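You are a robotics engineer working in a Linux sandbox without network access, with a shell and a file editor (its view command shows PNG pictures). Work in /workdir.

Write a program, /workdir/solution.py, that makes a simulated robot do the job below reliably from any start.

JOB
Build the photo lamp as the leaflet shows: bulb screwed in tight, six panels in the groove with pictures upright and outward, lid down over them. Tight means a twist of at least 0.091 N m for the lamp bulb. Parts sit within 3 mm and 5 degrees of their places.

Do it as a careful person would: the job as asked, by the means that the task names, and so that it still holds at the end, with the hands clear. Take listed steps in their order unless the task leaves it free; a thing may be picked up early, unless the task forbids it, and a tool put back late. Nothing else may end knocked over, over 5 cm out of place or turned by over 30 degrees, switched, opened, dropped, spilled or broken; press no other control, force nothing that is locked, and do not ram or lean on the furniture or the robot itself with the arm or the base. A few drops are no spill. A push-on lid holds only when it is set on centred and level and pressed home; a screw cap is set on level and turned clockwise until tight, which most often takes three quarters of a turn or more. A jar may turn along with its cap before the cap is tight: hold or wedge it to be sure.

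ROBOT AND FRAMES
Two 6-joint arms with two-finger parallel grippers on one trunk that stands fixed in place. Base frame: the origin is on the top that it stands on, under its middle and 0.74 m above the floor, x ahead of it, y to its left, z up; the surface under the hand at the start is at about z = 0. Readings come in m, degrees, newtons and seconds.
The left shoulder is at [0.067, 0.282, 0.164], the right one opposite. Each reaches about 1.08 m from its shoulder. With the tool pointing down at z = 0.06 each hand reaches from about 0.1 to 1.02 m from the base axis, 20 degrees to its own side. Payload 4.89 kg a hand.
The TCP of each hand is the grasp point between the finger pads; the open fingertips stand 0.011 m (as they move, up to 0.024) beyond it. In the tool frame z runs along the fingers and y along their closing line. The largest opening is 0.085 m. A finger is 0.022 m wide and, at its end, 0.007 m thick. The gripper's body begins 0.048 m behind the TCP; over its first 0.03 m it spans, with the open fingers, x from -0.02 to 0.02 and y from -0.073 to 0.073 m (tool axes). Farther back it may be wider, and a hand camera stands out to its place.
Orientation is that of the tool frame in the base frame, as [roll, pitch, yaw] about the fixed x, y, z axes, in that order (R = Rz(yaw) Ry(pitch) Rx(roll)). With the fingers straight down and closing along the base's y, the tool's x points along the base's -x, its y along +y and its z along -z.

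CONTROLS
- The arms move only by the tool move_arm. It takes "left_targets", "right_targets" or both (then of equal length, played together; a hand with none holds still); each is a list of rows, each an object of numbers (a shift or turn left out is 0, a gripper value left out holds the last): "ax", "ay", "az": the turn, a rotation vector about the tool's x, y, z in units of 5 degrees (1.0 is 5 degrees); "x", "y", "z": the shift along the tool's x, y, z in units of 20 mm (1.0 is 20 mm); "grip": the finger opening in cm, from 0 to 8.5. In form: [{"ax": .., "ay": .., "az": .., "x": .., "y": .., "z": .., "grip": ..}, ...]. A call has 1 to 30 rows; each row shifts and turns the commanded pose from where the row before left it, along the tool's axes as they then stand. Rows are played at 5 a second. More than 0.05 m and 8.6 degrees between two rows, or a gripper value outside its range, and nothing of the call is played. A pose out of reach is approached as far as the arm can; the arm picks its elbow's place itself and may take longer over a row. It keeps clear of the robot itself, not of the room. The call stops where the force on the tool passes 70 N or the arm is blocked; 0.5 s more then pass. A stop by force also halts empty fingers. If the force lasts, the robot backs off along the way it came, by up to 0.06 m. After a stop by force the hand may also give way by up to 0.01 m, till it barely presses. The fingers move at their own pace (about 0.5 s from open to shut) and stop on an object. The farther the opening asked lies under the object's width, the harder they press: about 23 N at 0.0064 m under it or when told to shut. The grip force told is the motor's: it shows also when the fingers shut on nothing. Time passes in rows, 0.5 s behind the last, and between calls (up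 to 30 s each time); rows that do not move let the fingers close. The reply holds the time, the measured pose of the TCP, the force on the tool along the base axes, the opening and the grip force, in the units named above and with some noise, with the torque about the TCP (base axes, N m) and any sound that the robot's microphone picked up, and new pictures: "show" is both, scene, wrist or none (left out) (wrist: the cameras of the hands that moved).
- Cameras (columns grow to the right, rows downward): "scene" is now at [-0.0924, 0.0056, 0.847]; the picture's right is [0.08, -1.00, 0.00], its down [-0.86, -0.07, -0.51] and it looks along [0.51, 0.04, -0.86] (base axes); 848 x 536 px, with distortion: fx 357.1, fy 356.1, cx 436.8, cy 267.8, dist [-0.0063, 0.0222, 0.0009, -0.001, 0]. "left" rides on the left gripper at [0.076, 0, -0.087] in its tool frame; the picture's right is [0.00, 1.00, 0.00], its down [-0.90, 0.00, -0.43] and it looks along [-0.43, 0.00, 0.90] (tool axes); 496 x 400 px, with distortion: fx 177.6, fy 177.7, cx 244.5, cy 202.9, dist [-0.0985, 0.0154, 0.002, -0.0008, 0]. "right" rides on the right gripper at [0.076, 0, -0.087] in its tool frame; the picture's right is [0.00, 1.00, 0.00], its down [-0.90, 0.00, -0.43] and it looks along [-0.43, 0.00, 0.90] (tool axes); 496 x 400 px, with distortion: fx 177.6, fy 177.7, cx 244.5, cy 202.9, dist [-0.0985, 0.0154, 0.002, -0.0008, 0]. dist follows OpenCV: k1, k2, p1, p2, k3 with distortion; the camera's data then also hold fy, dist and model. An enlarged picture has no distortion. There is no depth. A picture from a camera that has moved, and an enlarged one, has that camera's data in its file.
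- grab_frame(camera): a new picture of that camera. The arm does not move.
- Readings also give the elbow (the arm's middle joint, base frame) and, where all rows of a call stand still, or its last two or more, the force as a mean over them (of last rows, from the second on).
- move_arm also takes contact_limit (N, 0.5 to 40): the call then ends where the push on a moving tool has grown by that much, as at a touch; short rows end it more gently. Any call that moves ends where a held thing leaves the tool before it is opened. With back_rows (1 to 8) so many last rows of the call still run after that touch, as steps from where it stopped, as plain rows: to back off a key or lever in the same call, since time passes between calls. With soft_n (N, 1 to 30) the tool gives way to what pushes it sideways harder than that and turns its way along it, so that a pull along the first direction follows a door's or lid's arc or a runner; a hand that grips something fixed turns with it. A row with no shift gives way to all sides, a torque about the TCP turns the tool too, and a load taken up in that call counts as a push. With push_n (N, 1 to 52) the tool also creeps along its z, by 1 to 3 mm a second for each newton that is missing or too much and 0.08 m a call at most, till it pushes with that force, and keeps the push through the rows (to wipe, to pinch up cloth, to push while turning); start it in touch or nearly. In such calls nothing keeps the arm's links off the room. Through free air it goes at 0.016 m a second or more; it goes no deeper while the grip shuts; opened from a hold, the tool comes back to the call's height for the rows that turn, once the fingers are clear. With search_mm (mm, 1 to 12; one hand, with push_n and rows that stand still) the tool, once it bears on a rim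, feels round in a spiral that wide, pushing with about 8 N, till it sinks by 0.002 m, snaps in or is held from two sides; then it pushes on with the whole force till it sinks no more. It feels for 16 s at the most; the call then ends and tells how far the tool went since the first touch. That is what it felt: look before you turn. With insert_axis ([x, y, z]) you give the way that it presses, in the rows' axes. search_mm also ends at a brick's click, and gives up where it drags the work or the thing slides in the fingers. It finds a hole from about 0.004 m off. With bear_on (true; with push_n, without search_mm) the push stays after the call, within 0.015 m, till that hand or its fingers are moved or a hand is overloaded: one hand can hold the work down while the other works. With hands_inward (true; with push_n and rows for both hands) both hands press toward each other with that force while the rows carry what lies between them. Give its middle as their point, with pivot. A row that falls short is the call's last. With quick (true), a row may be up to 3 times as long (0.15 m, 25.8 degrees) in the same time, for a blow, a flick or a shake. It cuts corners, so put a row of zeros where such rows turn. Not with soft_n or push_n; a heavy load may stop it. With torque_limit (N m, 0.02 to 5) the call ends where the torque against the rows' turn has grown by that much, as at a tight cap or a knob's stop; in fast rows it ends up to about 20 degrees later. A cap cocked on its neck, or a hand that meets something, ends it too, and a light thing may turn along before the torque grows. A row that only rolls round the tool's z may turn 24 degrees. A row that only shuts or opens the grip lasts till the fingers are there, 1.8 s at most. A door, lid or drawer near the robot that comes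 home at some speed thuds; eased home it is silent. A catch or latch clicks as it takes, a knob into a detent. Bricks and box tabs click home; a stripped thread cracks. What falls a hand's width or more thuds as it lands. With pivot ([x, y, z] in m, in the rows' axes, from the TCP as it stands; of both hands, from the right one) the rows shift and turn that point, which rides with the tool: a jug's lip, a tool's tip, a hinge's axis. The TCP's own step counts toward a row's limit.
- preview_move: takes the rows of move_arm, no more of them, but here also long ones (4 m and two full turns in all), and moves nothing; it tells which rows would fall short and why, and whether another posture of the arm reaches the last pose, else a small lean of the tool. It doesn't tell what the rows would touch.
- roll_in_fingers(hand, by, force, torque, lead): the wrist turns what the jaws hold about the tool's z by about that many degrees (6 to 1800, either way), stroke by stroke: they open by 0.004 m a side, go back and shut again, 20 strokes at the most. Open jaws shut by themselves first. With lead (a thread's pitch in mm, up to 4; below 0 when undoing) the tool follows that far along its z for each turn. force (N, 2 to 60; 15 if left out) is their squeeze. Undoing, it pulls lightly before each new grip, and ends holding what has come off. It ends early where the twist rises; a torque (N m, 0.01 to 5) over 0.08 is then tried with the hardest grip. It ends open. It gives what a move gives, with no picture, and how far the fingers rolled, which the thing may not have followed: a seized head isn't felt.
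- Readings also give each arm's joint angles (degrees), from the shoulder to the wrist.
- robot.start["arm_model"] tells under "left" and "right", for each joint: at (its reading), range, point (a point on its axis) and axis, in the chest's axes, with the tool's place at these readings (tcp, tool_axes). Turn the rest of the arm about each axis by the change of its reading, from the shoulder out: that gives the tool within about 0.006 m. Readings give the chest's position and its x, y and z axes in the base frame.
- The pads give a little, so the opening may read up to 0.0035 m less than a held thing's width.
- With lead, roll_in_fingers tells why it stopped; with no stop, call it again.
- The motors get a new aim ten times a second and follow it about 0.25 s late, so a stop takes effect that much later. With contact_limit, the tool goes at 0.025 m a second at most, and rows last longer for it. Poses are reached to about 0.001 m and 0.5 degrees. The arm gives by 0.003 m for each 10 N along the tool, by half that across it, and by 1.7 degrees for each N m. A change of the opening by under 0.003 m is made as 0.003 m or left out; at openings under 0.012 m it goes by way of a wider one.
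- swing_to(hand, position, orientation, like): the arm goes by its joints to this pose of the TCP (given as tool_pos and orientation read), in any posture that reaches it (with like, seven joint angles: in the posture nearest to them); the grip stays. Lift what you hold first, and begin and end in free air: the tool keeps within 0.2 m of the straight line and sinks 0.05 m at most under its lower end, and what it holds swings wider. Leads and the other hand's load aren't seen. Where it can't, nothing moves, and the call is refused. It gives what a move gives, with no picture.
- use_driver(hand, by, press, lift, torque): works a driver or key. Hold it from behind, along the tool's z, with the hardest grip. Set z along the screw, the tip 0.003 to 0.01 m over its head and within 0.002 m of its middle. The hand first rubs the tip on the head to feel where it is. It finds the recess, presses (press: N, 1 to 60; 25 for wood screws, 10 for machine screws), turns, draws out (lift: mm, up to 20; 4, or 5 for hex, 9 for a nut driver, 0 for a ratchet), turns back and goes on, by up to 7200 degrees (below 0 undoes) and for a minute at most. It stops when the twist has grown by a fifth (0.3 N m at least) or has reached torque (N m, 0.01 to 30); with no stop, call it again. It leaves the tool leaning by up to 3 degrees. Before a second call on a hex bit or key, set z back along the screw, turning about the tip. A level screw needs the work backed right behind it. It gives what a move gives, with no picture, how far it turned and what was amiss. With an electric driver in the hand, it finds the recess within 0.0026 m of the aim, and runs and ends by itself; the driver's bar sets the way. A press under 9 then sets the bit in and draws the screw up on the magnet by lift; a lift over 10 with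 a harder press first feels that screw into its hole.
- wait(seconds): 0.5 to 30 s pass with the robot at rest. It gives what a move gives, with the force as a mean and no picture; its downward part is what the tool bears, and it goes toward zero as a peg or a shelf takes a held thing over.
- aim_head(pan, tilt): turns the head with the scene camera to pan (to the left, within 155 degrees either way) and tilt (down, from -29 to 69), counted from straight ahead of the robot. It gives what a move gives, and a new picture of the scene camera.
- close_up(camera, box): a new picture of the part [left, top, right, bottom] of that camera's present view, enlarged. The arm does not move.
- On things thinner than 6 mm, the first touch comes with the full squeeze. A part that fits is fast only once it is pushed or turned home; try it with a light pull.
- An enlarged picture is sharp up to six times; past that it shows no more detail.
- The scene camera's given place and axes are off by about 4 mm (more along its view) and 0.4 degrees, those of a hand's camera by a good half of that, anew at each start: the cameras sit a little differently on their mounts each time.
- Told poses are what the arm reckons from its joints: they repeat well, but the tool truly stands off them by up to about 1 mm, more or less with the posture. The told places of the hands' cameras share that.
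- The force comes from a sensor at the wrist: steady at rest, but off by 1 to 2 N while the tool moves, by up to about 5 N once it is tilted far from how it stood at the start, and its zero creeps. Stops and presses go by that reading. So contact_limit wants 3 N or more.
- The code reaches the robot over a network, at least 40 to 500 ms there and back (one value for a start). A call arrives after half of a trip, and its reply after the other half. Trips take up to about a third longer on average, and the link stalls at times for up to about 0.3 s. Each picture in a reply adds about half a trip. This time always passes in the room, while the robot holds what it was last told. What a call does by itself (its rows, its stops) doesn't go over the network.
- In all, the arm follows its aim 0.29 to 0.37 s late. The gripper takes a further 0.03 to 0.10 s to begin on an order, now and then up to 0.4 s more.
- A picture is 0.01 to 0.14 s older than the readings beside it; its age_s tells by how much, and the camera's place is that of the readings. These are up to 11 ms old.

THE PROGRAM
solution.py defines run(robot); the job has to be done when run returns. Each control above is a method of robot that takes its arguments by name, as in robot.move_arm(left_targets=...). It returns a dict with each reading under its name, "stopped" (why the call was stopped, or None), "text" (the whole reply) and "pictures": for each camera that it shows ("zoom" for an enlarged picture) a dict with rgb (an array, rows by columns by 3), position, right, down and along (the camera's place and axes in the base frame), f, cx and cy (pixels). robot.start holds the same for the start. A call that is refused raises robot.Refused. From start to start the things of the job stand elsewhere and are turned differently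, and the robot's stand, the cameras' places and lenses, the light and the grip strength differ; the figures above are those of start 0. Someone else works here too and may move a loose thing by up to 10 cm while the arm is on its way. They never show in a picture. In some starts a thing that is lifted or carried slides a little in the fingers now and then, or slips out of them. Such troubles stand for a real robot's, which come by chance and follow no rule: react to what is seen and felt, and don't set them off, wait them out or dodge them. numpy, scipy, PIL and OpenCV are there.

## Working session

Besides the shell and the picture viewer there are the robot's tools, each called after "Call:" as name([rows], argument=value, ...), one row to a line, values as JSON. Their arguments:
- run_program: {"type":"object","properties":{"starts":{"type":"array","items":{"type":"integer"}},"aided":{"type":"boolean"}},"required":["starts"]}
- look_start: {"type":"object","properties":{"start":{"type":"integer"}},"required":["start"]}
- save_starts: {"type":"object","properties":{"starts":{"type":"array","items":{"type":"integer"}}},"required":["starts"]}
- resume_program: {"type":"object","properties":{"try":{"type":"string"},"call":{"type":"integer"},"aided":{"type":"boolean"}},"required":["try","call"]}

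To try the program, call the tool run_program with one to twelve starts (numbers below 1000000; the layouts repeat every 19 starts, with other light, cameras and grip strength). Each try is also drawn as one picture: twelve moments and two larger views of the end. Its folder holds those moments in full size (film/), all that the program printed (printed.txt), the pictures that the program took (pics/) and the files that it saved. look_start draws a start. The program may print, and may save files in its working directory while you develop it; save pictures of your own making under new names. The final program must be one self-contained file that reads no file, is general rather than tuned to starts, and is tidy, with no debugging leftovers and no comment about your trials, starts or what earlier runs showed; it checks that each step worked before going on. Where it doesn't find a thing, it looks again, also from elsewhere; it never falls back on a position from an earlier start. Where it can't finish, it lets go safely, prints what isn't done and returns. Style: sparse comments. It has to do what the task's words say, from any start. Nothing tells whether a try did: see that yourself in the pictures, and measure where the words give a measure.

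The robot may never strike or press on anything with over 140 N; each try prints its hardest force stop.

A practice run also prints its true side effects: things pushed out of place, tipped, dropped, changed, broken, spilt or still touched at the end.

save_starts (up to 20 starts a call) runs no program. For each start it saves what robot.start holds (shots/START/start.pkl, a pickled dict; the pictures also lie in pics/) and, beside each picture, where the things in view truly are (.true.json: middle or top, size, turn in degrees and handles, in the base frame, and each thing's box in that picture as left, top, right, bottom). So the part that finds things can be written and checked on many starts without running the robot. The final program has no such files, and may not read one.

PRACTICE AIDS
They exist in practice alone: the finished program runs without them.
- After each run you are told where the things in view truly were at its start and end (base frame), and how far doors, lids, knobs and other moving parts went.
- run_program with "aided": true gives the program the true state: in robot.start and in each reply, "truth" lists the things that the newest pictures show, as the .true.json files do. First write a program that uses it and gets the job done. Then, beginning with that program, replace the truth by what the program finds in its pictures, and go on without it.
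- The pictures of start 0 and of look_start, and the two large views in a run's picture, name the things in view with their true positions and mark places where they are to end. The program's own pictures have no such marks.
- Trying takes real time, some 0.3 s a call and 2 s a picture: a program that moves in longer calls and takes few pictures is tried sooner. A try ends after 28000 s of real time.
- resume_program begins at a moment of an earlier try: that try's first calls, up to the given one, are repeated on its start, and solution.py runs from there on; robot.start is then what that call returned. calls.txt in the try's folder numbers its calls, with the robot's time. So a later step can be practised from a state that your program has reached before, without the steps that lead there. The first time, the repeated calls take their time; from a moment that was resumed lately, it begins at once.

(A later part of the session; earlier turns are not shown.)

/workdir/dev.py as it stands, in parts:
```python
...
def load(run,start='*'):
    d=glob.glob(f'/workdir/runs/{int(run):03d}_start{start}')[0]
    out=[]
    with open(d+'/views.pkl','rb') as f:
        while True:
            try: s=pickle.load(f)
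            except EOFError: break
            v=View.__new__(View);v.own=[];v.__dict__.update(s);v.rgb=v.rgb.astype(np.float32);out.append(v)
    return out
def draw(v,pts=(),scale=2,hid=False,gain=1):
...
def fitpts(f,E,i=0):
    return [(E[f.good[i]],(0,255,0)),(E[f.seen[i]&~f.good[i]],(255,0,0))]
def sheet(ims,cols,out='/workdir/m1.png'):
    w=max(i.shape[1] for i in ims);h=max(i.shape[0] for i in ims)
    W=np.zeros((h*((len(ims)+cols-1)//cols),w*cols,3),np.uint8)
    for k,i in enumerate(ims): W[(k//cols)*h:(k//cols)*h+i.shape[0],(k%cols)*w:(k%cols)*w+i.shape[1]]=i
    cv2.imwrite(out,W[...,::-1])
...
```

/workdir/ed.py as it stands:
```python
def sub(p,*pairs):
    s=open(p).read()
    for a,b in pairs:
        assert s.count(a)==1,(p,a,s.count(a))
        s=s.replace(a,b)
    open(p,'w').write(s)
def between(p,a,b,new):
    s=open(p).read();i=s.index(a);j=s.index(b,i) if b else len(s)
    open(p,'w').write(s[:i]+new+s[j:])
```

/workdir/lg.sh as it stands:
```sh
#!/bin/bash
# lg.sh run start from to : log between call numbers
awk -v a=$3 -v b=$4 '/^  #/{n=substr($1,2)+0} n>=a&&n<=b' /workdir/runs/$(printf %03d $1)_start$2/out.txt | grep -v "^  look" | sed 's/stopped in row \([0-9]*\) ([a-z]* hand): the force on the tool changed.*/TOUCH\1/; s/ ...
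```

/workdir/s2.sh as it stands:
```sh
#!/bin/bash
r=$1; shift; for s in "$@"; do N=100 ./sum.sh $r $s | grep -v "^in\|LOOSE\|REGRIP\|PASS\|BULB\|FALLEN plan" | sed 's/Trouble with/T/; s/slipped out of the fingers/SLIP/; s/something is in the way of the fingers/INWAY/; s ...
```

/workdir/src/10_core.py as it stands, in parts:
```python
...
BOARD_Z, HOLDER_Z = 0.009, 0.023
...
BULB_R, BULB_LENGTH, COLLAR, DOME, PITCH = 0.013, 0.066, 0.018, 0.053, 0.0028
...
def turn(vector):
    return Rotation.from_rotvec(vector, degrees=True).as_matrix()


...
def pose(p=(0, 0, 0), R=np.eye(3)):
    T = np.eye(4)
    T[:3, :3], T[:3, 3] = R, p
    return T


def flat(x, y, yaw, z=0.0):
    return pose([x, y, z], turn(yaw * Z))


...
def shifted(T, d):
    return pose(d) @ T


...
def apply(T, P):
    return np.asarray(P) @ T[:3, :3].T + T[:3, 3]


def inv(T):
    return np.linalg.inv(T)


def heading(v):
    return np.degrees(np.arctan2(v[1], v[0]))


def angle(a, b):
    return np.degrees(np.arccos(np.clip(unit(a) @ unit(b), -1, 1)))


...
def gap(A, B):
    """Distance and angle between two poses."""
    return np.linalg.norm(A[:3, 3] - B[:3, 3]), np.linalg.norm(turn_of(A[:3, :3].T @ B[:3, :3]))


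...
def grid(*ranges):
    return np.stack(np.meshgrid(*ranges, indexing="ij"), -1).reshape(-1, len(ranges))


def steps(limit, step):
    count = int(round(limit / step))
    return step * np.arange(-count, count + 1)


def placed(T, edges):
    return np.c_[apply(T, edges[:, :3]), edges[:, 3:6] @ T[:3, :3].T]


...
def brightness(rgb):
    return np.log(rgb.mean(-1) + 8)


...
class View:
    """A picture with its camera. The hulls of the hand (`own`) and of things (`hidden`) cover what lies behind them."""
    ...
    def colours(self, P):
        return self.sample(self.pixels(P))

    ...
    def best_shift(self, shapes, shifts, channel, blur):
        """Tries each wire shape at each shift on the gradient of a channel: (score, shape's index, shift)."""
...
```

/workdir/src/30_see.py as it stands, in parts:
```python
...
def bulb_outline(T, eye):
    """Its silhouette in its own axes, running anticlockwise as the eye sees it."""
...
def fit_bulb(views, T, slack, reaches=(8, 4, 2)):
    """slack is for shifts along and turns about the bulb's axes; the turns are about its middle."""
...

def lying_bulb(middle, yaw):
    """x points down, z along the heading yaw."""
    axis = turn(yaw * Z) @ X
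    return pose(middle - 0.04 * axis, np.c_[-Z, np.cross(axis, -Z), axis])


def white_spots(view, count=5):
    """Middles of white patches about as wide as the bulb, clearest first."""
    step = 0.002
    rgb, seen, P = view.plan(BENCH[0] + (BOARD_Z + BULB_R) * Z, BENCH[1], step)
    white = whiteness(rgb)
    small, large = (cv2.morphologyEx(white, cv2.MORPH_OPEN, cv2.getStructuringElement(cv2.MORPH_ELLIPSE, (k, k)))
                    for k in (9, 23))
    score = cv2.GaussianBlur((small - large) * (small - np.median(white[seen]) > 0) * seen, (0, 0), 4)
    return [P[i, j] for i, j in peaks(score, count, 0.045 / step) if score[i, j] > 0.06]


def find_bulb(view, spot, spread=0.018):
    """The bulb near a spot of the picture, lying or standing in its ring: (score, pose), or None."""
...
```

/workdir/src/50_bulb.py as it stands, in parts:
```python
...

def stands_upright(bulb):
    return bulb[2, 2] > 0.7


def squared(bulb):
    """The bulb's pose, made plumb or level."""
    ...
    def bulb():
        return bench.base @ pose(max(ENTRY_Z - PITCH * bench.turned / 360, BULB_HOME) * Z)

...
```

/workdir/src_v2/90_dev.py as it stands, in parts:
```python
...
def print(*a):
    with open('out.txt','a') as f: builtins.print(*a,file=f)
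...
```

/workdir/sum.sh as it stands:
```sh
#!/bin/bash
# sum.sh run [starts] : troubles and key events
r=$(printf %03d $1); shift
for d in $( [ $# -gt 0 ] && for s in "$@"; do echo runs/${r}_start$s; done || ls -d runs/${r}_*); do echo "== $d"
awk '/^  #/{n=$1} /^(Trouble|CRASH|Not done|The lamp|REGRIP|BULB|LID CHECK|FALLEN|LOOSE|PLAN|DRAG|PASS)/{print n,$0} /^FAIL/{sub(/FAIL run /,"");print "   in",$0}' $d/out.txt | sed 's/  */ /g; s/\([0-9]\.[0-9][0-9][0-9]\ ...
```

```bash
cd /workdir; ./s2.sh 32 59 58 61 62 63 64 65 66 | cut -c1-90
```

```text
== runs/032_start59
#210 FALLEN ('panel', 3) [ 0.267 -0.030 0.195 ]
#214 T panel 4 of 6: the panel SLIP
#236 PLAN right 0.059 True
#436 FALLEN ('lid', 0) [ 0.282 -0.210 0.176]
#440 T the lid: the lid SLIP
#536 LID CHECK [ 0.547 -0.759 0.676 ] 0.852
#539 The lamp is built.
== runs/032_start58
#169 FALLEN ('panel', 2) [ 0.283 -0.196 0.196]
#173 T panel 3 of 6: the panel SLIP
#195 PLAN right 0.059 True
#301 FALLEN ('panel', 4) [ 0.315 -0.145 0.195]
#305 T panel 5 of 6: the panel SLIP
#326 PLAN right 0.059 True
#512 LID CHECK [0.435 0.588 0.230] 0.687
#515 The lamp is built.
== runs/032_start61
#193 FALLEN ('panel', 2) [ 0.230 -0.024 0.172 ]
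#195 T panel 3 of 6: the panel SLIP
#219 PLAN left 0.004 False
#285 FALLEN ('panel', 3) [0.284 0.028 0.194]
#289 T panel 4 of 6: the panel SLIP
#311 PLAN right 0.059 True
#323 T panel 4 of 6: the fingers missed the panel
#345 PLAN left 0.059 True
#561 LID CHECK [0.549 0.388 0.608] 0.688
#564 The lamp is built.
== runs/032_start62
#45 T the bulb: INWAY at the bulb
#330 T the bulb: the bulb is not in its socket
#349 T the bulb: can't find the bulb
#373 T the bulb: can't find the bulb
#399 T the bulb: can't find the bulb
#424 T the bulb: can't find the bulb
#451 T the bulb: can't find the bulb
#476 T the bulb: can't find the bulb
#501 T the bulb: can't find the bulb
#526 T the bulb: can't find the bulb
#551 T the bulb: can't find the bulb
#574 T the bulb: can't find the bulb
#574 Not done: the bulb, and all that follows it in the leaflet.
== runs/032_start63
#253 FALLEN ('panel', 5) [ 0.232 -0.006 0.148]
#255 T panel 6 of 6: the panel SLIP
#393 T panel 6 of 6: no panel can be brought to the groove
#550 T panel 6 of 6: no panel can be brought to the groove
#705 T panel 6 of 6: no panel can be brought to the groove
#862 T panel 6 of 6: no panel can be brought to the groove
#1010 PLAN right 0.059 False
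#1019 T panel 6 of 6: the fingers missed the panel
#1181 T panel 6 of 6: no panel can be brought to the groove
#1327 T panel 6 of 6: no panel can be brought to the groove
#1487 T panel 6 of 6: no panel can be brought to the groove
#1653 T panel 6 of 6: no panel can be brought to the groove
== runs/032_start64
#154 FALLEN ('panel', 1) [0.266 0.070 0.196 ]
#158 T panel 2 of 6: the panel SLIP
#180 PLAN left 0.059 False
#225 T panel 2 of 6: INWAY at the panel
#338 T panel 5 of 6: the panel SLIP
#360 PLAN right 0.059 False
#488 FALLEN ('lid', 0) [ 0.303 -0.119 0.175]
#492 T the lid: the lid SLIP
#586 LID CHECK [ 0.998 -0.069 0.741] 0.716
#589 The lamp is built.
== runs/032_start65
#45 T the bulb: INWAY at the bulb
#229 FALLEN ('panel', 3) [ 0.353 -0.122 0.194]
#233 T panel 4 of 6: the panel SLIP
#254 PLAN right 0.059 False
#484 FALLEN ('lid', 0) [ 0.342 -0.132 0.142]
#504 LID CHECK [0.801 0.988 1.070] 0.669
#521 LID CHECK [ 0.856 -0.285 0.892] 0.7
#524 The lamp is built.
== runs/032_start66
#158 FALLEN ('panel', 1) [0.274 0.011 0.196]
#162 T panel 2 of 6: the panel SLIP
#185 PLAN right 0.059 True
#191 T panel 2 of 6: INWAY at the panel
#214 PLAN left 0.059 True
#219 T panel 2 of 6: INWAY at the panel
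#320 PLAN right 0.059 True
#332 T panel 4 of 6: the fingers missed the panel
#354 PLAN left 0.059 True
#365 T panel 4 of 6: the fingers missed the panel
#397 FALLEN ('panel', 3) [0.310 0.152 0.196 ]
#401 T panel 4 of 6: the panel SLIP
#626 PLAN left 0.059 True
#637 T panel 5 of 6: the fingers missed the panel
#744 DRAG left [-0.045 0. 0. ] 0 300
#848 PLAN right 0.059 True
#978 T panel 6 of 6: no panel can be brought to the groove
#1059 T panel 6 of 6: no panel can be brought to the groove
#1139 T panel 6 of 6: no panel can be brought to the groove
#1220 T panel 6 of 6: no panel can be brought to the groove
#1300 T panel 6 of 6: no panel can be brought to the groove
#1380 T panel 6 of 6: no panel can be brought to the groove
#1461 T panel 6 of 6: no panel can be brought to the groove
#1542 T panel 6 of 6: no panel can be brought to the groove
#1624 T panel 6 of 6: no panel can be brought to the groove
#1704 T panel 6 of 6: no panel can be brought to the groove
#1784 T panel 6 of 6: no panel can be brought to the groove
#1865 T panel 6 of 6: no panel can be brought to the groove
#1865 Not done: panel 6 of 6, and all that follows it in the leaflet.
```

```bash
cd /workdir && ./lg.sh 32 62 32 125 170 | grep -v "^base\|CHECK"; grep "^turned\|^twists" runs/032_start62/out.txt | cut -c1-100 | head -40
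```

```text
 #32 go l [0.499,0.291,0.4393] err [-0.8 0.2 0.4] [-0.1 -0.2 0.3] F [-0.8,-0.4,-0.1] T 0.01 w 0.0853 0.0 
 #33 go r [0.329,-0.1986,0.3493] err [-0.3 0.9 -0.5] [-0.1 -0.3 0.1] F [-0.1,-0.1,0.0] T -0.03 w 0.0853 0.0 
bulb guesses [(0.85,array([0.2219,-0.1393,0.0081])),(0.14,array([0.387 ,-0.1951,0.0241])),(0.14,array([0.3831,-0.307 ,0.0101])),(0.03,array([0.2409,0.0132,0.0101])),(-0.0
bulb near [0.2214 -0.1793 0.008] 0.7900 [0.2227 -0.1408 0.023] [0.0074 -0.9997 0.0216]
BULB right neck 0.0
 #38 go r [0.2227,-0.1611,0.1369] err [0.4 1.3 0.1] [-0.1 -0. 0.3] F [0.2,0.0,0.0] T -0.03 w 0.0853 0.1 
bulb fit [0.0015 -0.0007 -0.0006 0.5631 -0.2044] 0.8548 [0.2222 -0.1732 0.0222] [-0.0025 -0.9997 0.0252]
 #41 go r [0.2217,-0.1609,0.0907] err [-0.2 1. 0.1] [-0.1 0.1 0.3] F [0.0,-0.2,0.4] T -0.03 w 0.0853 0.0 
bulb fit [0.0009 0.0001 0.0005 -0.03 0.129] 0.8064 [0.2224 -0.1738 0.0212] [-0.0019 -0.9997 0.023]
 #44 go r [0.2219,-0.1611,0.0694] err [0.3 1.4 0.] [-0. -0. 0.3] F [-0.2,0.0,0.6] T -0.03 w 0.0391 0.2 
 #45 go r [0.2223,-0.1626,0.0453] err [0. 0. 0.] [0. 0. 0.] F [0.7,0.5,1.5] T -0.03 w 0.0391 0.1 TOUCH8
Trouble with the bulb: something is in the way of the fingers at the bulb
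FAIL run fit_the_bulb pick_bulb
 #50 go r [0.2213,-0.163,0.1054] err [-1.1 -0.4 0.1] [-0. -0.1 0.] F [-0.2,0.0,-0.5] T -0.05 w 0.0391 0.0 
 #51 go r [0.3279,-0.2002,0.3499] err [-1.3 -0.3 0.4] [0.3 -0.1 0.2] F [0.0,0.5,-0.1] T -0.02 w 0.0391 0.1 
bulb guesses [(0.83,array([0.2287,-0.1388,0.0069])),(0.11,array([0.375 ,-0.3338,0.0231])),(0.1,array([0.3833,-0.194 ,0.0259])),(0.03,array([0.2403,0.0147,0.0101])),(0.01,
bulb near [0.2298 -0.1788 0.0067] 0.6585 [0.231 -0.217 0.0152] [0.0132 0.9994 0.0325]
BULB right ends 0.0
 #56 go r [0.2291,-0.1839,0.1231] err [-1.3 -0.1 0.3] [-0.2 -0.4 -0.] F [0.2,0.1,0.2] T -0.02 w 0.0853 0.0 
bulb fit [-0.0063 0.0008 0.0013 -1.4773 -0.169] 0.6129 [0.2307 -0.183 0.0227] [-0.0126 0.9993 0.0354]
 #59 go r [0.2296,-0.1827,0.0843] err [-0.3 -0. 0.1] [-0.2 -0.2 -0.] F [0.2,-0.2,0.1] T -0.02 w 0.0853 0.1 
bulb fit [0.0011 -0.0002 0.0001 -0.5621 -0.5412] 0.4112 [0.2309 -0.1828 0.0215] [-0.0224 0.9987 0.0449]
 #62 go r [0.2296,-0.1826,0.0633] err [-0.5 -0.1 0.2] [-0.1 -0.2 -0.1] F [0.0,0.3,0.6] T -0.01 w 0.0792 0.0 
 #63 go r [0.2308,-0.1823,0.0281] err [0.2 0.1 0.1] [-0.1 -0.5 -0.1] F [-0.5,0.5,0.1] T -0.03 w 0.0792 0.1 
 #64 grip r [0.2308,-0.1823,0.0283] err [0.2 0.1 0.3] [-0.2 0.1 0.4] F [-0.4,0.0,1.2] T -0.03 w 0.0663 27.4 
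 #65 grip r [0.2309,-0.1823,0.0283] err [0.3 0.1 0.3] [-0.1 0. 0.4] F [-0.2,0.0,1.2] T -0.03 w 0.0663 28.1 
 #66 go r [0.2306,-0.1825,0.0983] err [-0.2 -0.1 0.3] [-0.1 0. 0.4] F [-0.1,0.1,-0.8] T -0.03 w 0.0663 28.2 
 #67 go r [0.2982,-0.0497,0.1801] err [-1. -0.1 0.4] [0.2 -0.3 0.2] F [-1.9,0.4,-0.9] T -0.23 w 0.0663 27.9 
 #68 go l [0.3106,0.023,0.2054] err [0.2 -0. -1.5] [0.1 -0.4 0.] F [1.6,-4.0,-0.7] T -0.13 w 0.0853 0.2 
held bulb [-3.1763 0.0357 -2.151] [-0.1181 2.9547 0.] 0.4361 41
 #73 go l [0.3105,0.0006,0.195] err [1.2 0.1 -1.5] [-0.1 -0.4 -0.1] F [1.3,-4.0,-0.8] T -0.11 w 0.0391 0.0 
 #74 go l [0.309,-0.0307,0.181] err [0.9 0.5 -2.] [0. -0.2 -0.1] F [1.4,-3.3,-0.3] T -0.12 w 0.0391 0.1 
 #75 grip l [0.3093,-0.0305,0.1823] err [1.2 0.7 -0.7] [-0.2 -0.5 -0.3] F [1.1,-3.4,3.7] T -0.02 w 0.0265 27.5 
 #76 grip r [0.2982,-0.0492,0.1789] err [-1. 0.4 -0.8] [0.1 0.2 0.3] F [-1.8,-0.1,-0.7] T -0.22 w 0.0792 0.1 
 #77 go r [0.2983,-0.1041,0.2064] err [-0.9 -0.1 1.3] [0.3 -0.4 0.2] F [-1.5,0.3,-0.7] T -0.14 w 0.0792 0.1 
 #78 go r [0.4986,-0.2896,0.4406] err [-1.2 0.1 1.4] [0.2 -0.3 0.1] F [-0.4,0.0,-0.3] T -0.03 w 0.0792 0.0 
 #79 go l [0.2996,-0.0498,0.1792] err [-0.1 -0.3 -0.3] [0.2 0.1 0.3] F [0.8,-3.2,-0.4] T -0.03 w 0.0258 28.1 
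 #80 go r [0.2984,-0.1295,0.2403] err [-0.8 0.5 0.9] [0.2 -0.2 0.] F [-1.4,0.5,-0.6] T -0.1 w 0.0853 0.1 
held bulb [0.3083 -0.6815 -11.2726] [-0.6399 -2.5238 0.] 0.4833 29
 #85 go r [0.2981,-0.1123,0.2222] err [-1.3 0.1 0.9] [0.1 -0.1 0.] F [-1.0,0.5,0.1] T -0.08 w 0.0388 0.0 
 #86 go r [0.3005,-0.0878,0.1963] err [-0.2 -0.2 0.5] [0.3 -0.2 0.] F [-1.2,0.2,-0.1] T -0.07 w 0.0388 0.0 
 #87 grip r [0.2997,-0.0878,0.1964] err [-1. -0.2 0.6] [-0.2 -0.1 0.2] F [-4.6,-0.6,0.8] T -0.05 w 0.0258 27.7 
 #88 grip l [0.2997,-0.0495,0.1798] err [0. -0. 0.3] [0.2 0. 0.4] F [1.3,-3.1,-0.4] T -0.07 w 0.0391 0.1 
 #89 go l [0.3,-0.008,0.2216] err [0.3 -1. -0.3] [0.2 0.1 0.4] F [-0.1,-2.9,-0.6] T 0.06 w 0.0391 0.0 
 #90 go l [0.498,0.29,0.4397] err [-1.4 -0.4 0.3] [-0.1 -0.1 0.4] F [-0.6,-0.6,0.2] T 0.01 w 0.0391 0.2 
 #91 go r [0.2993,-0.0495,0.1804] err [-0.3 0.2 1.] [0. 0.1 0.1] F [-1.2,0.0,0.1] T -0.1 w 0.0258 28.0 
 #92 go l [0.3301,0.0379,0.2182] err [-0.9 -0.6 0.4] [0.1 0. -0.1] F [0.6,-2.3,-0.3] T -0.06 w 0.0853 0.0 
held bulb [-0.3047 1.5908 -12.1268] [1.6629 0.5653 0.] 0.6847 63
 #97 go l [0.4988,0.2896,0.4402] err [-1.3 -0.3 0.4] [0.1 -0.1 0.2] F [-0.8,-0.7,0.1] T 0.01 w 0.0853 0.1 
 #98 go r [0.2842,-0.0303,0.1445] err [-0.7 -0.2 1.4] [-0.1 -0.4 0.] F [0.2,0.0,0.2] T -0.03 w 0.0258 27.4 
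 #101 go r [0.2841,-0.0317,0.1378] err [-0.8 -0.7 1.3] [0.2 -0.2 0.3] F [0.1,0.5,0.6] T 0.02 w 0.0258 28.4 
 #102 go r [0.2846,-0.0308,0.1155] err [-0.5 -0.1 0.7] [0.3 -0.1 0.2] F [-0.1,0.6,0.4] T 0.0 w 0.0258 28.0 
 #103 go r [0.2846,-0.0312,0.1007] err [0. 0. 0.] [0. 0. 0.] F [-0.2,-0.1,1.0] T -0.02 w 0.0258 27.8 TOUCH19
tip [0.3209 -0.3107 -7.8258]
 #104 go r [0.2846,-0.0312,0.1007] err [0. 0. 1.] [-0. -0. -0.] F [-0.6,-0.5,3.3] T -0.02 w 0.0258 27.6 
 #105 go r [0.2819,-0.0319,0.1005] err [-0.2 0.1 2.7] [0. -0.2 -0.3] F [-1.2,-2.2,10.8] T 0.0 w 0.0258 27.4 
 #106 grip r [0.2818,-0.0319,0.1005] err [-0.3 0.1 2.7] [0.1 -0.2 -0.4] F [0.2,0.1,0.3] T -0.03 w 0.0394 0.0 
 #107 go r [0.2797,-0.0326,0.1418] err [-1. -0.6 -1.] [0.1 -0.2 -0.4] F [0.0,0.1,0.0] T -0.04 w 0.0394 0.1 
 #109 go r [0.2833,-0.0324,0.1328] err [-0.3 -0.1 -1.5] [0.2 0.1 -0.4] F [0.0,0.5,0.2] T 0.0 w 0.0394 0.0 
 #112 go r [0.2836,-0.0323,0.1141] err [-0.2 -0.5 -1.6] [-0.1 -0.3 -0.3] F [-0.2,0.3,0.5] T 0.02 w 0.0394 0.0 
 #113 go r [0.2836,-0.0324,0.0841] err [-0.1 -0.8 -1.7] [0.1 -0.1 -0.2] F [-0.2,0.2,0.5] T -0.01 w 0.0394 0.1 
 #114 grip r [0.2836,-0.0324,0.0842] err [-0.1 -0.8 -1.6] [0.1 -0.1 -0.2] F [0.1,0.2,1.0] T -0.01 w 0.0258 28.0 
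 #115 go r [0.2837,-0.0323,0.0841] err [-0. -0.7 1.3] [0.1 -0.1 -0.2] F [-1.3,-0.8,8.9] T -0.01 w 0.0258 27.5 
 #116 go r [0.2835,-0.0323,0.0842] err [0. 0. 0.] [0. 0. 0.] F [-0.5,-0.5,1.3] T -0.05 w 0.0258 27.9 STOP21 the torque grew by the amount asked; the commanded pose is now
 #117 go r [0.2834,-0.0323,0.0841] err [-0.1 0. 2.9] [0. -0. 0.1] F [-1.9,-1.9,8.7] T -0.04 w 0.0258 28.3 
 #118 go r [0.2834,-0.0322,0.0841] err [-0.1 0.1 2.9] [-0. 0. 0.2] F [-1.7,-1.7,8.7] T -0.03 w 0.0258 27.9 
 #119 go r [0.2834,-0.0322,0.0841] err [-0.1 0.1 2.9] [-0. 0. 0.1] F [-1.4,-1.8,8.6] T -0.03 w 0.0258 27.8 
 #120 go r [0.2834,-0.0322,0.0841] err [-0.1 0.1 2.9] [-0. 0. 0.2] F [-1.7,-1.4,8.8] T -0.02 w 0.0258 28.8 
 #121 go r [0.2834,-0.0322,0.0841] err [-0.1 0.1 2.9] [-0.1 0. 0.3] F [-1.5,-1.8,8.8] T -0.02 w 0.0258 28.5 
 #122 go r [0.2833,-0.0322,0.0841] err [-0.2 0.1 2.9] [-0.1 0. 0.1] F [-1.6,-1.8,8.7] T 0.0 w 0.0258 27.7 
 #123 go r [0.2833,-0.0322,0.0841] err [-0.2 0.1 2.9] [-0.1 0. 0.2] F [-1.3,-1.9,8.3] T -0.02 w 0.0258 27.8 
 #124 go r [0.2834,-0.0322,0.084] err [-0.1 0.1 2.8] [-0.1 0. 0.3] F [-1.5,-1.4,8.8] T 0.0 w 0.0258 27.6 
 #125 go r [0.2834,-0.0322,0.0841] err [-0.1 0.1 2.9] [-0.2 0.1 0.3] F [-1.6,-1.2,8.9] T 0.0 w 0.0258 27.5 
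twists [0.0, 0.0, 0.0, -0.03, -0.03, -0.02, -0.02, 0.0, -0.02, 0.0, 0.0, 0.0, 0.02, -0.02, -0.02, 0.
turned 457.00914956735915 False
twists [0.0, 0.0, 0.0, 0.01, 0.0, 0.02, 0.02, 0.01, 0.0, 0.0, 0.0, -0.02, 0.0, 0.0, 0.0, -0.01, -0.0
turned 727.0941441761097 False
twists [0.0, 0.0, 0.0, 0.0, 0.01, 0.02, 0.01, -0.01, 0.0, -0.01, 0.02, 0.0, -0.01, -0.03, 0.01, -0.0
turned 877.6527663794818 False
twists [0.0, 0.0, 0.0, 0.01, 0.01, 0.02, 0.01, -0.01, -0.02, -0.01, 0.04, 0.01, 0.0, 0.0, 0.01, 0.0,
turned 1048.079322031163 False
turned 1288.075229922377 None
twists [0.0, 0.0, 0.0, -0.01, -0.05, -0.03, 0.0, 0.0, -0.01, -0.01, 0.0, -0.03, -0.03, -0.01, 0.0, -
turned 1577.4333163314664 False
turned 1817.3481524396875 None
turned 2057.0549888752807 None
```

```bash
cd /workdir && awk '/^  #/{n=substr($1,2)+0} n>=32&&n<=100&&/look/{print n,$0}' runs/032_start62/out.txt | tr '\n' ';'; cat > t22.py <<'E'
from dev import *
V=load(32,62)
ims=[draw(V[i],[],1) for i in (10,11,12,16,17,18,19,20,21,22,23,24)]
sheet([cv2.resize(im,(400,320)) for im in ims],4)
E
python t22.py
```

```text
33   look 9 right;33   look 10 right;38   look 11 right;41   look 12 right;45   look 13 left;45   look 14 right;51   look 15 right;51   look 16 right;56   look 17 right;59   look 18 right;68   look 19 right;68   look 20 left;80   look 21 left;80   look 22 right;92   look 23 right;92   look 24 left;98   look 25 right;
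```

View /workdir/m1.png

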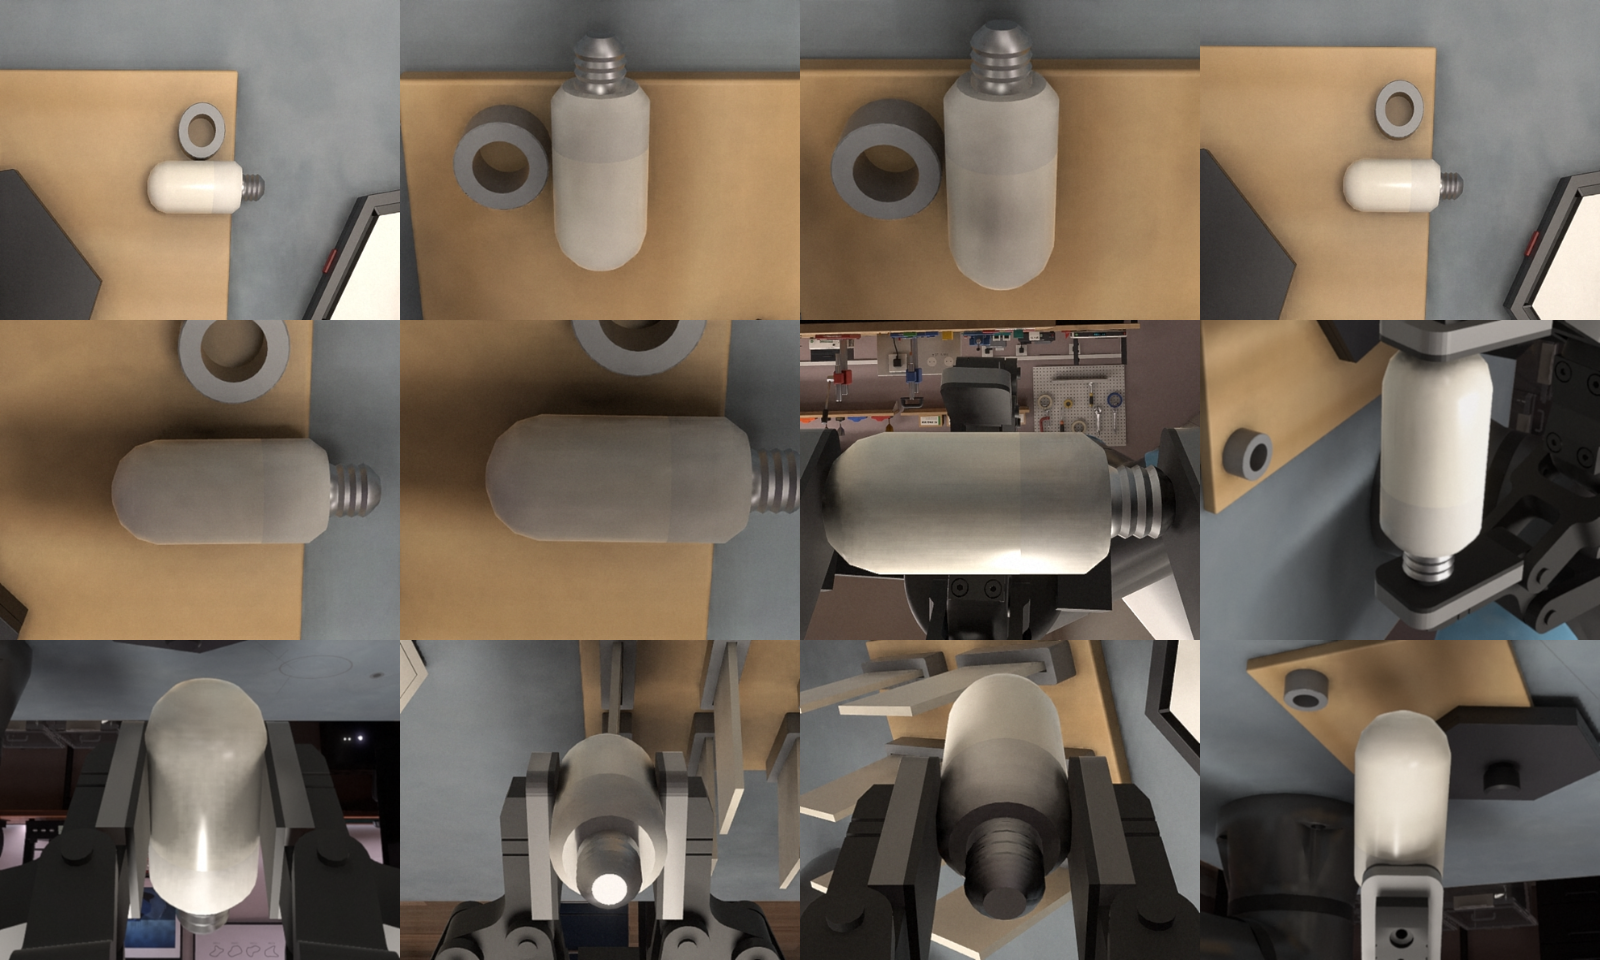

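```bash
cd /workdir && cat > t23.py <<'E'
from dev import *
V=load(32,62)
view=V[16];spot=np.array([0.2298,-0.1788,0.0067]);spread=.018
def at(z): return view.eye + (spot - view.eye) * (z - view.eye[2]) / (spot[2] - view.eye[2])
shifts = grid(steps(spread, 0.002), steps(spread, 0.002), [0.0])
blur = max(1.0, 0.0012 * view.focal[0] / np.linalg.norm(spot - view.eye))
lying = [lying_bulb(at(BOARD_Z + BULB_R), yaw) for yaw in range(0, 360, 10)]
first = lying[view.best_shift([placed(T, bulb_outline(T, view.eye)) for T in lying], shifts, whiteness, blur)[1]]
middle, yaw = apply(first, 0.04 * Z), heading(first[:3, 2])
print(middle,yaw,blur)
guesses = [(lying_bulb(middle, yaw + flip), [0.004, 0.004, 0.004, 8, 1]) for flip in (0, 180)]
ims=[]
for T,slack in guesses:
    shape = placed(T, bulb_outline(T, view.eye))
    s0,_,sh=view.best_shift([shape], shifts, whiteness, blur);T = shifted(T, sh);E0=placed(T,bulb_outline(T,view.eye))
    T, fit = fit_bulb([view], T, slack, (3 * blur, 1.5 * blur, 2))
    score = view.best_shift([placed(T, bulb_outline(T, view.eye))], np.zeros((1, 3)), whiteness, 1.5)[0]
    body, thread = (np.median(brightness(view.colours(apply(T, grid(steps(0.003, 0.003), steps(0.003, 0.003), z))))) for z in ([0.03, 0.04, 0.05], [0.003, 0.005, 0.007]))
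    print(s0,T[:3,3],T[:3,2],score,fit.share,body,thread)
    ims.append(draw(view,[(E0,(0,0,255))]+fitpts(fit,placed(T,bulb_outline(T,view.eye))),2,hid=True))
sheet(ims,2)
E
python t23.py
```

```text
[ 0.2305 -0.1795  0.022 ] -90.00000000000001 2.268283866508633
0.7759846827121997 [ 0.2328 -0.1407  0.0229] [-0.0189 -0.9997  0.0147] 0.776312216517445 0.6451612903225806 5.4394107 4.6972947
0.7270240307317943 [ 0.231  -0.217   0.0152] [0.0133 0.9994 0.0325] 0.7560882084169807 0.7419354838709677 5.438723 4.921627
```

View /workdir/m1.png

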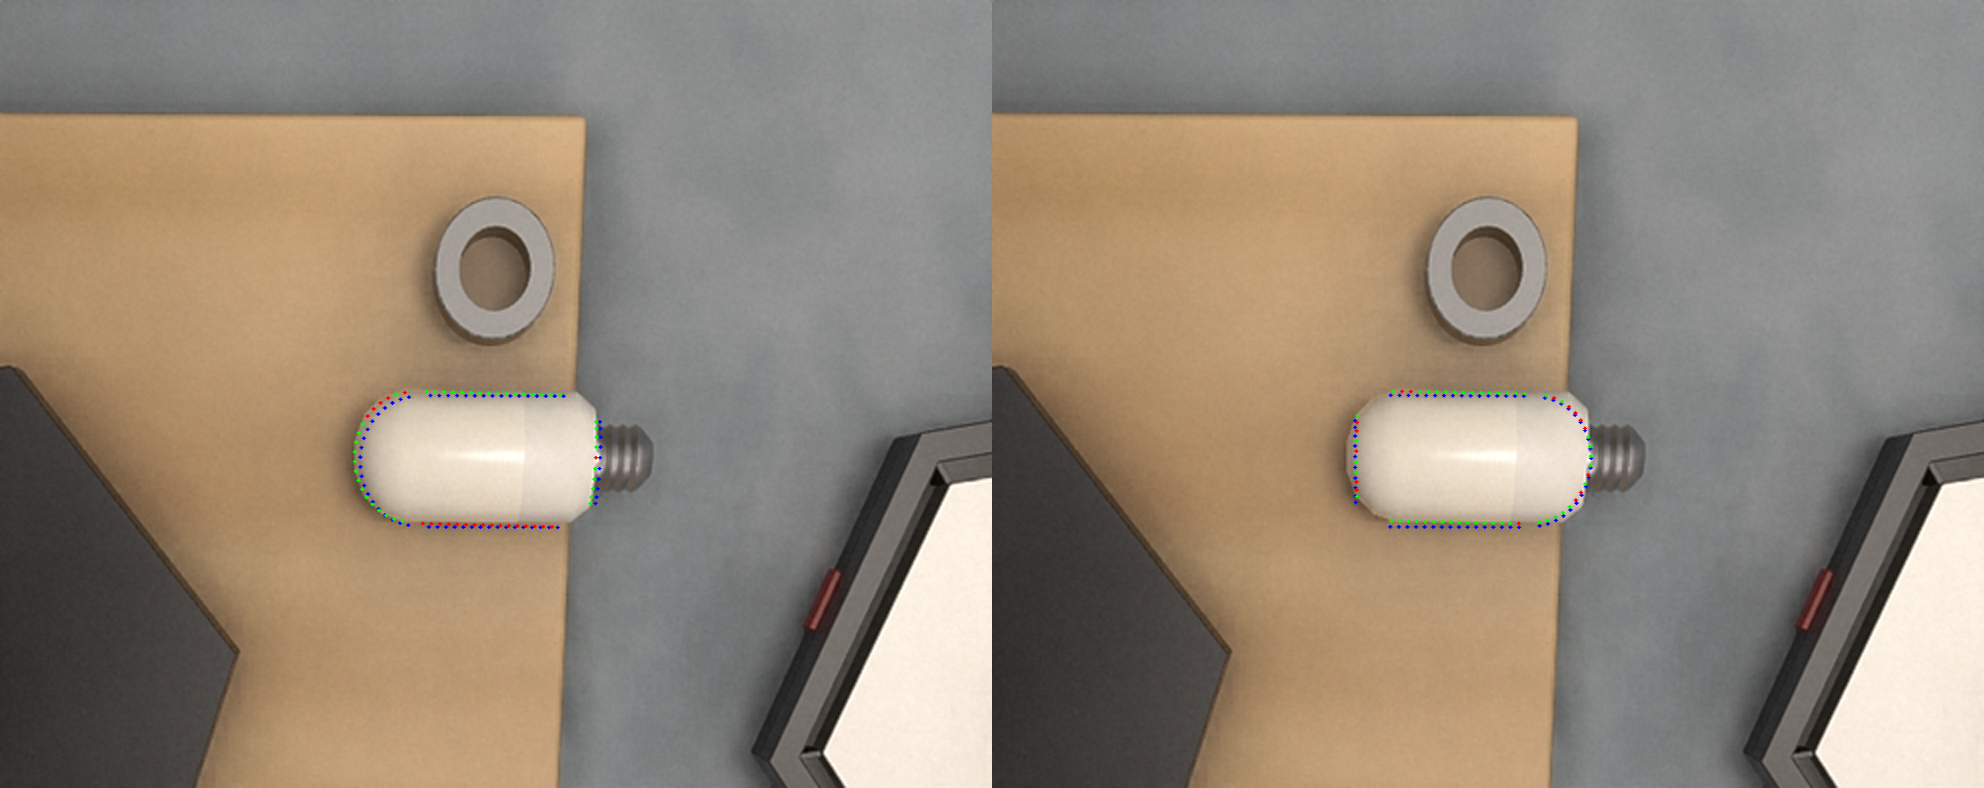

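```bash
cd /workdir && cat > t24.py <<'E'
from dev import *
import glob,re,os
if not os.path.exists('bulbviews.pkl'):
    data=[]
    for d in sorted(glob.glob('runs/02[1-9]_*')+glob.glob('runs/03*_*')):
        if not os.path.exists(d+'/views.pkl'): continue
        V=[]
        with open(d+'/views.pkl','rb') as f:
            for _ in range(26):
                try: V.append(pickle.load(f))
                except EOFError: break
        for i in range(2,len(V)-1):
            a,b=V[i-1]['state'].get('bulb'),V[i]['state'].get('bulb')
            if a is None and b is not None and V[i-1]['dist'] is None and V[i-2]['dist'] is not None and V[i+1]['state'].get('bulb') is not None:
                data.append((d,V[i-2:i+2],V[i+1]['state']['bulb']))
    pickle.dump(data,open('bulbviews.pkl','wb'))
data=pickle.load(open('bulbviews.pkl','rb'))
def mk(x):
    v=View.__new__(View);v.own=[];v.__dict__.update(x);v.rgb=v.rgb.astype(np.float32);return v
def feats(view,T):
    F=T@flat(0,0,heading(apply(inv(T),view.eye)))
    P=grid(np.arange(0.003,0.0115,0.0007),[0.005],steps(0.003,0.001))[:,[1,2,0]]
    b=brightness(view.colours(apply(F,P))).reshape(-1,7).mean(1)
    ridge=np.median(np.abs(b[2:]-b[:-2]))
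    def patch(y): return np.log(view.colours(apply(F,grid([0.],y+steps(0.001,0.001),np.arange(0.004,0.0101,0.001)))).mean(0)+8)
    c=[np.linalg.norm(patch(s*0.004)-patch(s*0.0105)) for s in(1,-1)]
    return ridge,min(c),max(c)
FL=pose(0.079*Z,turn(180*X))
R=[]
for d,vs,T in data:
    if T[2,2]>.7: continue
    if '032_start62' in d and T[1,2]>0: T=T@FL
    vs=[mk(x) for x in vs]
    row=[]
    for v in vs[1:]:
        S=fit_bulb([v],T,[.003,.003,.003,3,1],(8,4,2))[0]
        row.append([feats(v,S),feats(v,S@FL)])
    R.append(row)
R=np.array(R);print(R.shape)
for k in range(3):
    print('view',k)
    for j,n in enumerate(('ridge','minc','maxc')):
        print('  ',n,'right',np.percentile(R[:,k,0,j],[0,5,50,100]).round(3),'wrong',np.percentile(R[:,k,1,j],[0,50,95,100]).round(3),'min ratio',(R[:,k,0,j]/R[:,k,1,j]).min().round(2))
E
python t24.py
```

```text
(67, 3, 2, 3)
view 0
   ridge right [0.03  0.052 0.2   0.45 ] wrong [0.002 0.016 0.051 0.062] min ratio 1.94
   minc right [0.196 0.207 0.365 0.688] wrong [0.002 0.029 0.086 0.204] min ratio 1.38
   maxc right [0.27  0.349 0.594 1.036] wrong [0.006 0.079 0.22  0.373] min ratio 1.43
view 1
   ridge right [0.019 0.049 0.153 0.636] wrong [0.003 0.011 0.046 0.225] min ratio 0.39
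   minc right [0.031 0.079 0.275 0.512] wrong [0.001 0.026 0.24  0.301] min ratio 0.45
   maxc right [0.142 0.231 0.391 1.681] wrong [0.008 0.078 0.531 0.664] min ratio 0.55
view 2
   ridge right [0.015 0.047 0.131 0.455] wrong [0.001 0.008 0.034 0.094] min ratio 0.85
   minc right [0.04  0.125 0.338 0.835] wrong [0.002 0.024 0.263 0.389] min ratio 0.52
   maxc right [0.055 0.194 0.451 1.993] wrong [0.007 0.059 0.636 0.746] min ratio 0.33
```

```bash
cd /workdir && python - <<'E'
from ed import *
sub('src/30_see.py',('''def white_spots(''','''def thread_shows(view, T):
    """How clearly ridges, and an outline on both sides, show where the thread should be."""
    T = T @ flat(0, 0, heading(apply(inv(T), view.eye)))
    ridges = brightness(view.colours(apply(T, grid([0.005], steps(0.003, 0.001), np.arange(0.003, 0.0115, 0.0007)))))
    ridges = ridges.reshape(7, -1).mean(0)
    left, inner_left, inner_right, right = (
        np.log(view.colours(apply(T, grid([0.0], y + steps(0.001, 0.001), 0.007 + steps(0.003, 0.001)))).mean(0) + 8)
        for y in (-0.0105, -0.004, 0.004, 0.0105))
    return np.median(np.abs(ridges[2:] - ridges[:-2])) * np.linalg.norm([left - inner_left, right - inner_right], axis=1).min()


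def white_spots('''),
('''        body, thread = (np.median(brightness(view.colours(apply(T, grid(steps(0.003, 0.003), steps(0.003, 0.003), z)))))
                        for z in ([0.03, 0.04, 0.05], [0.003, 0.005, 0.007]))
        if T[2, 2] < 0.7:
            score += 0.3 * np.clip(body - thread - 0.35, -1, 0)
''','''        if not stands_upright(T):
            T = max(T, T @ pose(0.079 * Z, turn(180 * X)), key=lambda T: thread_shows(view, T))
            body, thread = (np.median(brightness(view.colours(apply(T, grid(steps(0.003, 0.003), steps(0.003, 0.003), z)))))
                            for z in ([0.03, 0.04, 0.05], [0.003, 0.005, 0.007]))
            score += 0.3 * np.clip(body - thread - 0.35, -1, 0)
'''),
('''def lying_bulb(''','''def stands_upright(bulb):
    return bulb[2, 2] > 0.7


def lying_bulb('''))
sub('src/50_bulb.py',('''def stands_upright(bulb):
    return bulb[2, 2] > 0.7


''',''))
E
cat > t25.py <<'E'
from dev import *
data=pickle.load(open('bulbviews.pkl','rb'))
def mk(x):
    v=View.__new__(View);v.own=[];v.__dict__.update(x);v.rgb=v.rgb.astype(np.float32);return v
FL=pose(0.079*Z,turn(180*X));S=[]
for d,vs,T in data:
    if '032_start62' in d and T[1,2]>0: T=T@FL
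    v=mk(vs[1]);s,F=find_bulb(v,apply(T,0.04*Z)+[.003,-.002,-.008])
    S.append(s)
    if angle(F[:3,2],T[:3,2])>8 or s<.6 or gap(F,T)[0]>.009: print(d,s,F[:3,3],T[:3,3],angle(F[:3,2],T[:3,2]))
print(len(S),np.percentile(S,[0,5,50]))
E
python t25.py; grep -l "bulb slipped" runs/*/out.txt | while read f; do echo $f $(grep -c "FALLEN ('bulb" $f); done; grep -c "in the way of the fingers at the bulb" runs/02[4-9]*/out.txt runs/03*/out.txt | grep -v ":0"
```

```text
78 [0.6112 0.64   0.8067]
runs/029_start39/out.txt 1
runs/029_start42/out.txt 1
runs/029_start44/out.txt 1
runs/029_start46/out.txt 1
runs/024_start8/out.txt:1
runs/027_start24/out.txt:1
runs/028_start5/out.txt:1
runs/029_start46/out.txt:1
runs/032_start62/out.txt:1
runs/032_start65/out.txt:1
```

```bash
cd /workdir && ./lg.sh 32 63 248 300 150 | grep -v " go \|^reading" ; ./lg.sh 32 63 985 1020 150 | grep -v "^reading" | tail -18;  N=100 ./sum.sh 32 63 | tail -22 | cut -c1-150; awk '/^  #/{n=substr($1,2)+0} n>=255&&n<=285&&/look/{print n,$0}' runs/032_start63/out.txt | tr '\n' ';'
```

```text
base [-0.4103 -0.1549] -27.1520 0.7807 89
FALLEN ('panel',5) [0.2322 -0.0067 0.1484]
Trouble with panel 6 of 6: the panel slipped out of the fingers
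FAIL run fit_a_panel seat_panel insert_panel <genexpr> feel follow follow check_hold
 #260 grip l [0.232,-0.0066,0.148] err [0. 0. 0.] [0. 0. 0.1] F [-0.5,1.0,-0.7] T 0.01 w 0.0129 0.0 
CHECKPOINT 261 panel 6 of 6
search [0.2322 -0.0067 0.] 3 0.2503 [0.2424 -0.0174 0.0601]
LOOSE 0.6231 [0.2727 -0.0073 0.0892] [-0.122 -0.0061 -0.9925] [-0.9913 -0.0487 0.1222] 0.4951 51
search [0.2322 -0.0067 0.] 3 0.0333 [0.3116 -0.048 0.0482]
search [0.2965 0.2007 0.] 3 0.0316 [0.2449 0.0243 0.0858]
search [0.2882 -0.0029 0.] 3 0.4954 [0.2687 -0.0092 0.0908]
 #997 go l [0.2499,-0.0506,0.2986] err [0. -1. -1.] [0. -0. 0.3] F [-1.2,2.0,-0.9] T -0.01 w 0.0847 0.1 
 #1000 go l [0.2499,-0.0505,0.2987] err [-0.1 -0.8 -0.9] [0.3 -0.1 0.2] F [-1.3,2.0,-0.8] T -0.02 w 0.0847 0.0 
search [0.25 -0.05 0.] 3 0.3831 [0.2529 -0.0053 0.0904]
 #1003 go l [0.2322,0.0288,0.1892] err [-0.7 -1.1 -0.4] [0.1 -0.1 0.1] F [-1.0,1.7,-0.4] T -0.02 w 0.0847 0.0 
 #1006 go l [0.2328,-0.0409,0.1892] err [0.1 -1.4 -0.4] [-0.1 0.1 0.3] F [-0.5,2.6,-0.9] T -0.02 w 0.0847 0.0 
 #1010 go l [0.2914,-0.006,0.1893] err [-1.2 -1.1 -0.2] [0.2 0.1 0.5] F [-1.0,2.1,-0.5] T -0.01 w 0.0847 0.0 
LOOSE 0.6234 [0.273 -0.0064 0.0929] [0.1913 0.0339 0.9809] [0.9795 0.0568 -0.193] 0.5890 43
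PLAN right 0.059 [-0. 0.01 0.058] [-0.1913 -0.0339 -0.9809] False
 #1013 go l [0.4978,0.2899,0.4406] err [-2.2 -0.1 0.5] [-0.2 0.1 0.2] F [-0.9,1.9,-1.4] T -0.03 w 0.0847 0.1 
 #1014 go r [0.2972,-0.0046,0.1896] err [-1.6 -1.4 1.2] [-0.2 0. 0.] F [0.1,0.3,0.3] T 0.02 w 0.0724 0.1 
 #1015 go r [0.2989,-0.0028,0.159] err [-1.6 -1. 1.8] [-0.1 0.2 0.1] F [-0.2,1.0,0.4] T 0.04 w 0.0724 0.0 
 #1016 go r [0.2902,-0.0042,0.1138] err [-1.6 -0.4 1.3] [0. 0.3 0.2] F [0.5,0.8,0.4] T 0.03 w 0.0724 0.1 
 #1017 go r [0.2873,-0.0052,0.0972] err [-1.2 -0.3 0.9] [0.1 0.3 0.3] F [0.2,0.7,0.1] T 0.03 w 0.0724 0.1 
loose grasp [-0.4341 0.1036 2.3241] [0.2,0.7,0.1]
 #1018 grip r [0.2873,-0.0052,0.0972] err [-1.2 -0.3 0.9] [0.1 0.3 0.3] F [0.1,0.7,0.5] T 0.03 w 0.0473 0.0 
 #1019 grip r [0.2873,-0.0052,0.0971] err [-1.2 -0.3 0.8] [0.1 0.3 0.3] F [0.1,0.8,0.4] T 0.04 w 0.0731 0.0 
Trouble with panel 6 of 6: the fingers missed the panel
FAIL run fit_a_panel fetch_loose pick_loose close_on
#1436 LOOSE 0.622 [ 0.262 -0.010 0.085] [-0.070 0.004 0.997] [-0.994 0.079 -0.070] 0.227 20
#1467 LOOSE 0.602 [ 0.263 -0.006 0.087] [ 0.004 -0.068 0.997] [ 1. -0.004 -0.004] 0.375 33
#1487 LOOSE 0.601 [ 0.273 -0.005 0.093] [-0.174 -0.032 -0.984] [-0.982 -0.058 0.176] 0.547 40
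#1487 Trouble with panel 6 of 6: no panel can be brought to the groove
in fit_a_panel plan_panel
#1510 LOOSE 0.577 [ 0.272 -0.005 0.087] [ 0.219 -0.005 0.975] [ 0.974 0.056 -0.218] 0.388 33
#1520 LOOSE 0.588 [ 0.272 -0.013 0.092] [ 0.225 -0.137 0.964] [ 0.973 0.069 -0.217] 0.449 40
#1538 LOOSE 0.624 [ 0.262 -0.007 0.085] [-0.012 -0.108 0.994 ] [-0.999 0.031 -0.009] 0.329 30
#1557 LOOSE 0.566 [ 0.272 -0.009 0.088 ] [-0.200 -0.020 -0.979] [ 0.978 0.051 -0.201] 0.352 30
#1575 LOOSE 0.586 [ 0.271 -0.010 0.086] [0.221 0.005 0.975] [ 0.974 -0.039 -0.221 ] 0.269 24
#1594 LOOSE 0.615 [ 0.261 -0.006 0.081] [ 0.080 -0.074 0.994 ] [-0.996 0.001 0.080] 0.349 36
#1603 LOOSE 0.580 [ 0.272 -0.006 0.088] [ 0.196 -0.012 0.980] [-0.979 -0.057 0.195] 0.385 32
#1633 LOOSE 0.607 [ 0.262 -0.005 0.083] [ 0.072 -0.075 0.994] [-0.997 0.004 0.073 ] 0.333 31
#1653 LOOSE 0.610 [ 0.271 -0.011 0.092] [ 0.163 -0.083 0.983] [ 0.986 -0.008 -0.164] 0.325 27
#1653 Trouble with panel 6 of 6: no panel can be brought to the groove
in fit_a_panel plan_panel
#1677 LOOSE 0.574 [ 0.272 -0.007 0.087] [0.207 0.020 0.978] [-0.976 -0.049 0.207] 0.406 35
#1686 LOOSE 0.602 [ 0.272 -0.010 0.095] [0.224 0.003 0.974] [-0.973 -0.050 0.224] 0.517 45
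#1704 LOOSE 0.600 [ 0.269 -0.003 0.092] [0.065 0.116 0.991 ] [ 0.989 0.121 -0.079] 0.382 31
#1722 LOOSE 0.577 [ 0.271 -0.007 0.092] [-0.166 0.029 -0.985] [-0.986 0.005 0.166] 0.179 12
#1741 LOOSE 0.587 [ 0.272 -0.008 0.078] [ 0.105 -0.063 0.992] [-0.994 -0.007 0.105] 0.256 29
#1760 LOOSE 0.624 [ 0.262 -0.008 0.081] [ 0.070 -0.137 0.988 ] [-0.996 0.039 0.076] 0.357 35
255   look 41 left;255   look 42 right;262   look 43 left;265   look 44 left;268   look 45 left;271   look 46 left;274   look 47 left;278   look 48 left;281   look 49 left;284   look 50 left;
```

```bash
cd /workdir && cat > t26.py <<'E'
from dev import *
V=load(32,63)
ims=[draw(V[i],[],1) for i in (41,43,46,47,48,49)]
sheet([cv2.resize(im,(496,400)) for im in ims],3)
E
python t26.py; grep -v "^  \|^search\|^LOOSE\|^reading" runs/032_start63/out.txt | tail -22 | cut -c1-130
```

```text
loose grasp [-0.4341  0.1036  2.3241] [0.2, 0.7, 0.1]
Trouble with panel 6 of 6: the fingers missed the panel
FAIL run fit_a_panel fetch_loose pick_loose close_on
CHECKPOINT 1024 panel 6 of 6
Trouble with panel 6 of 6: no panel can be brought to the groove
FAIL run fit_a_panel plan_panel
CHECKPOINT 1187 panel 6 of 6
Trouble with panel 6 of 6: no panel can be brought to the groove
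FAIL run fit_a_panel plan_panel
CHECKPOINT 1333 panel 6 of 6
Trouble with panel 6 of 6: no panel can be brought to the groove
FAIL run fit_a_panel plan_panel
CHECKPOINT 1493 panel 6 of 6
Trouble with panel 6 of 6: no panel can be brought to the groove
FAIL run fit_a_panel plan_panel
CHECKPOINT 1660 panel 6 of 6
Trouble with panel 6 of 6: no panel can be brought to the groove
FAIL run fit_a_panel plan_panel
CHECKPOINT 1815 panel 6 of 6
Trouble with panel 6 of 6: no panel can be brought to the groove
FAIL run fit_a_panel plan_panel
Not done: panel 6 of 6, and all that follows it in the leaflet.
```

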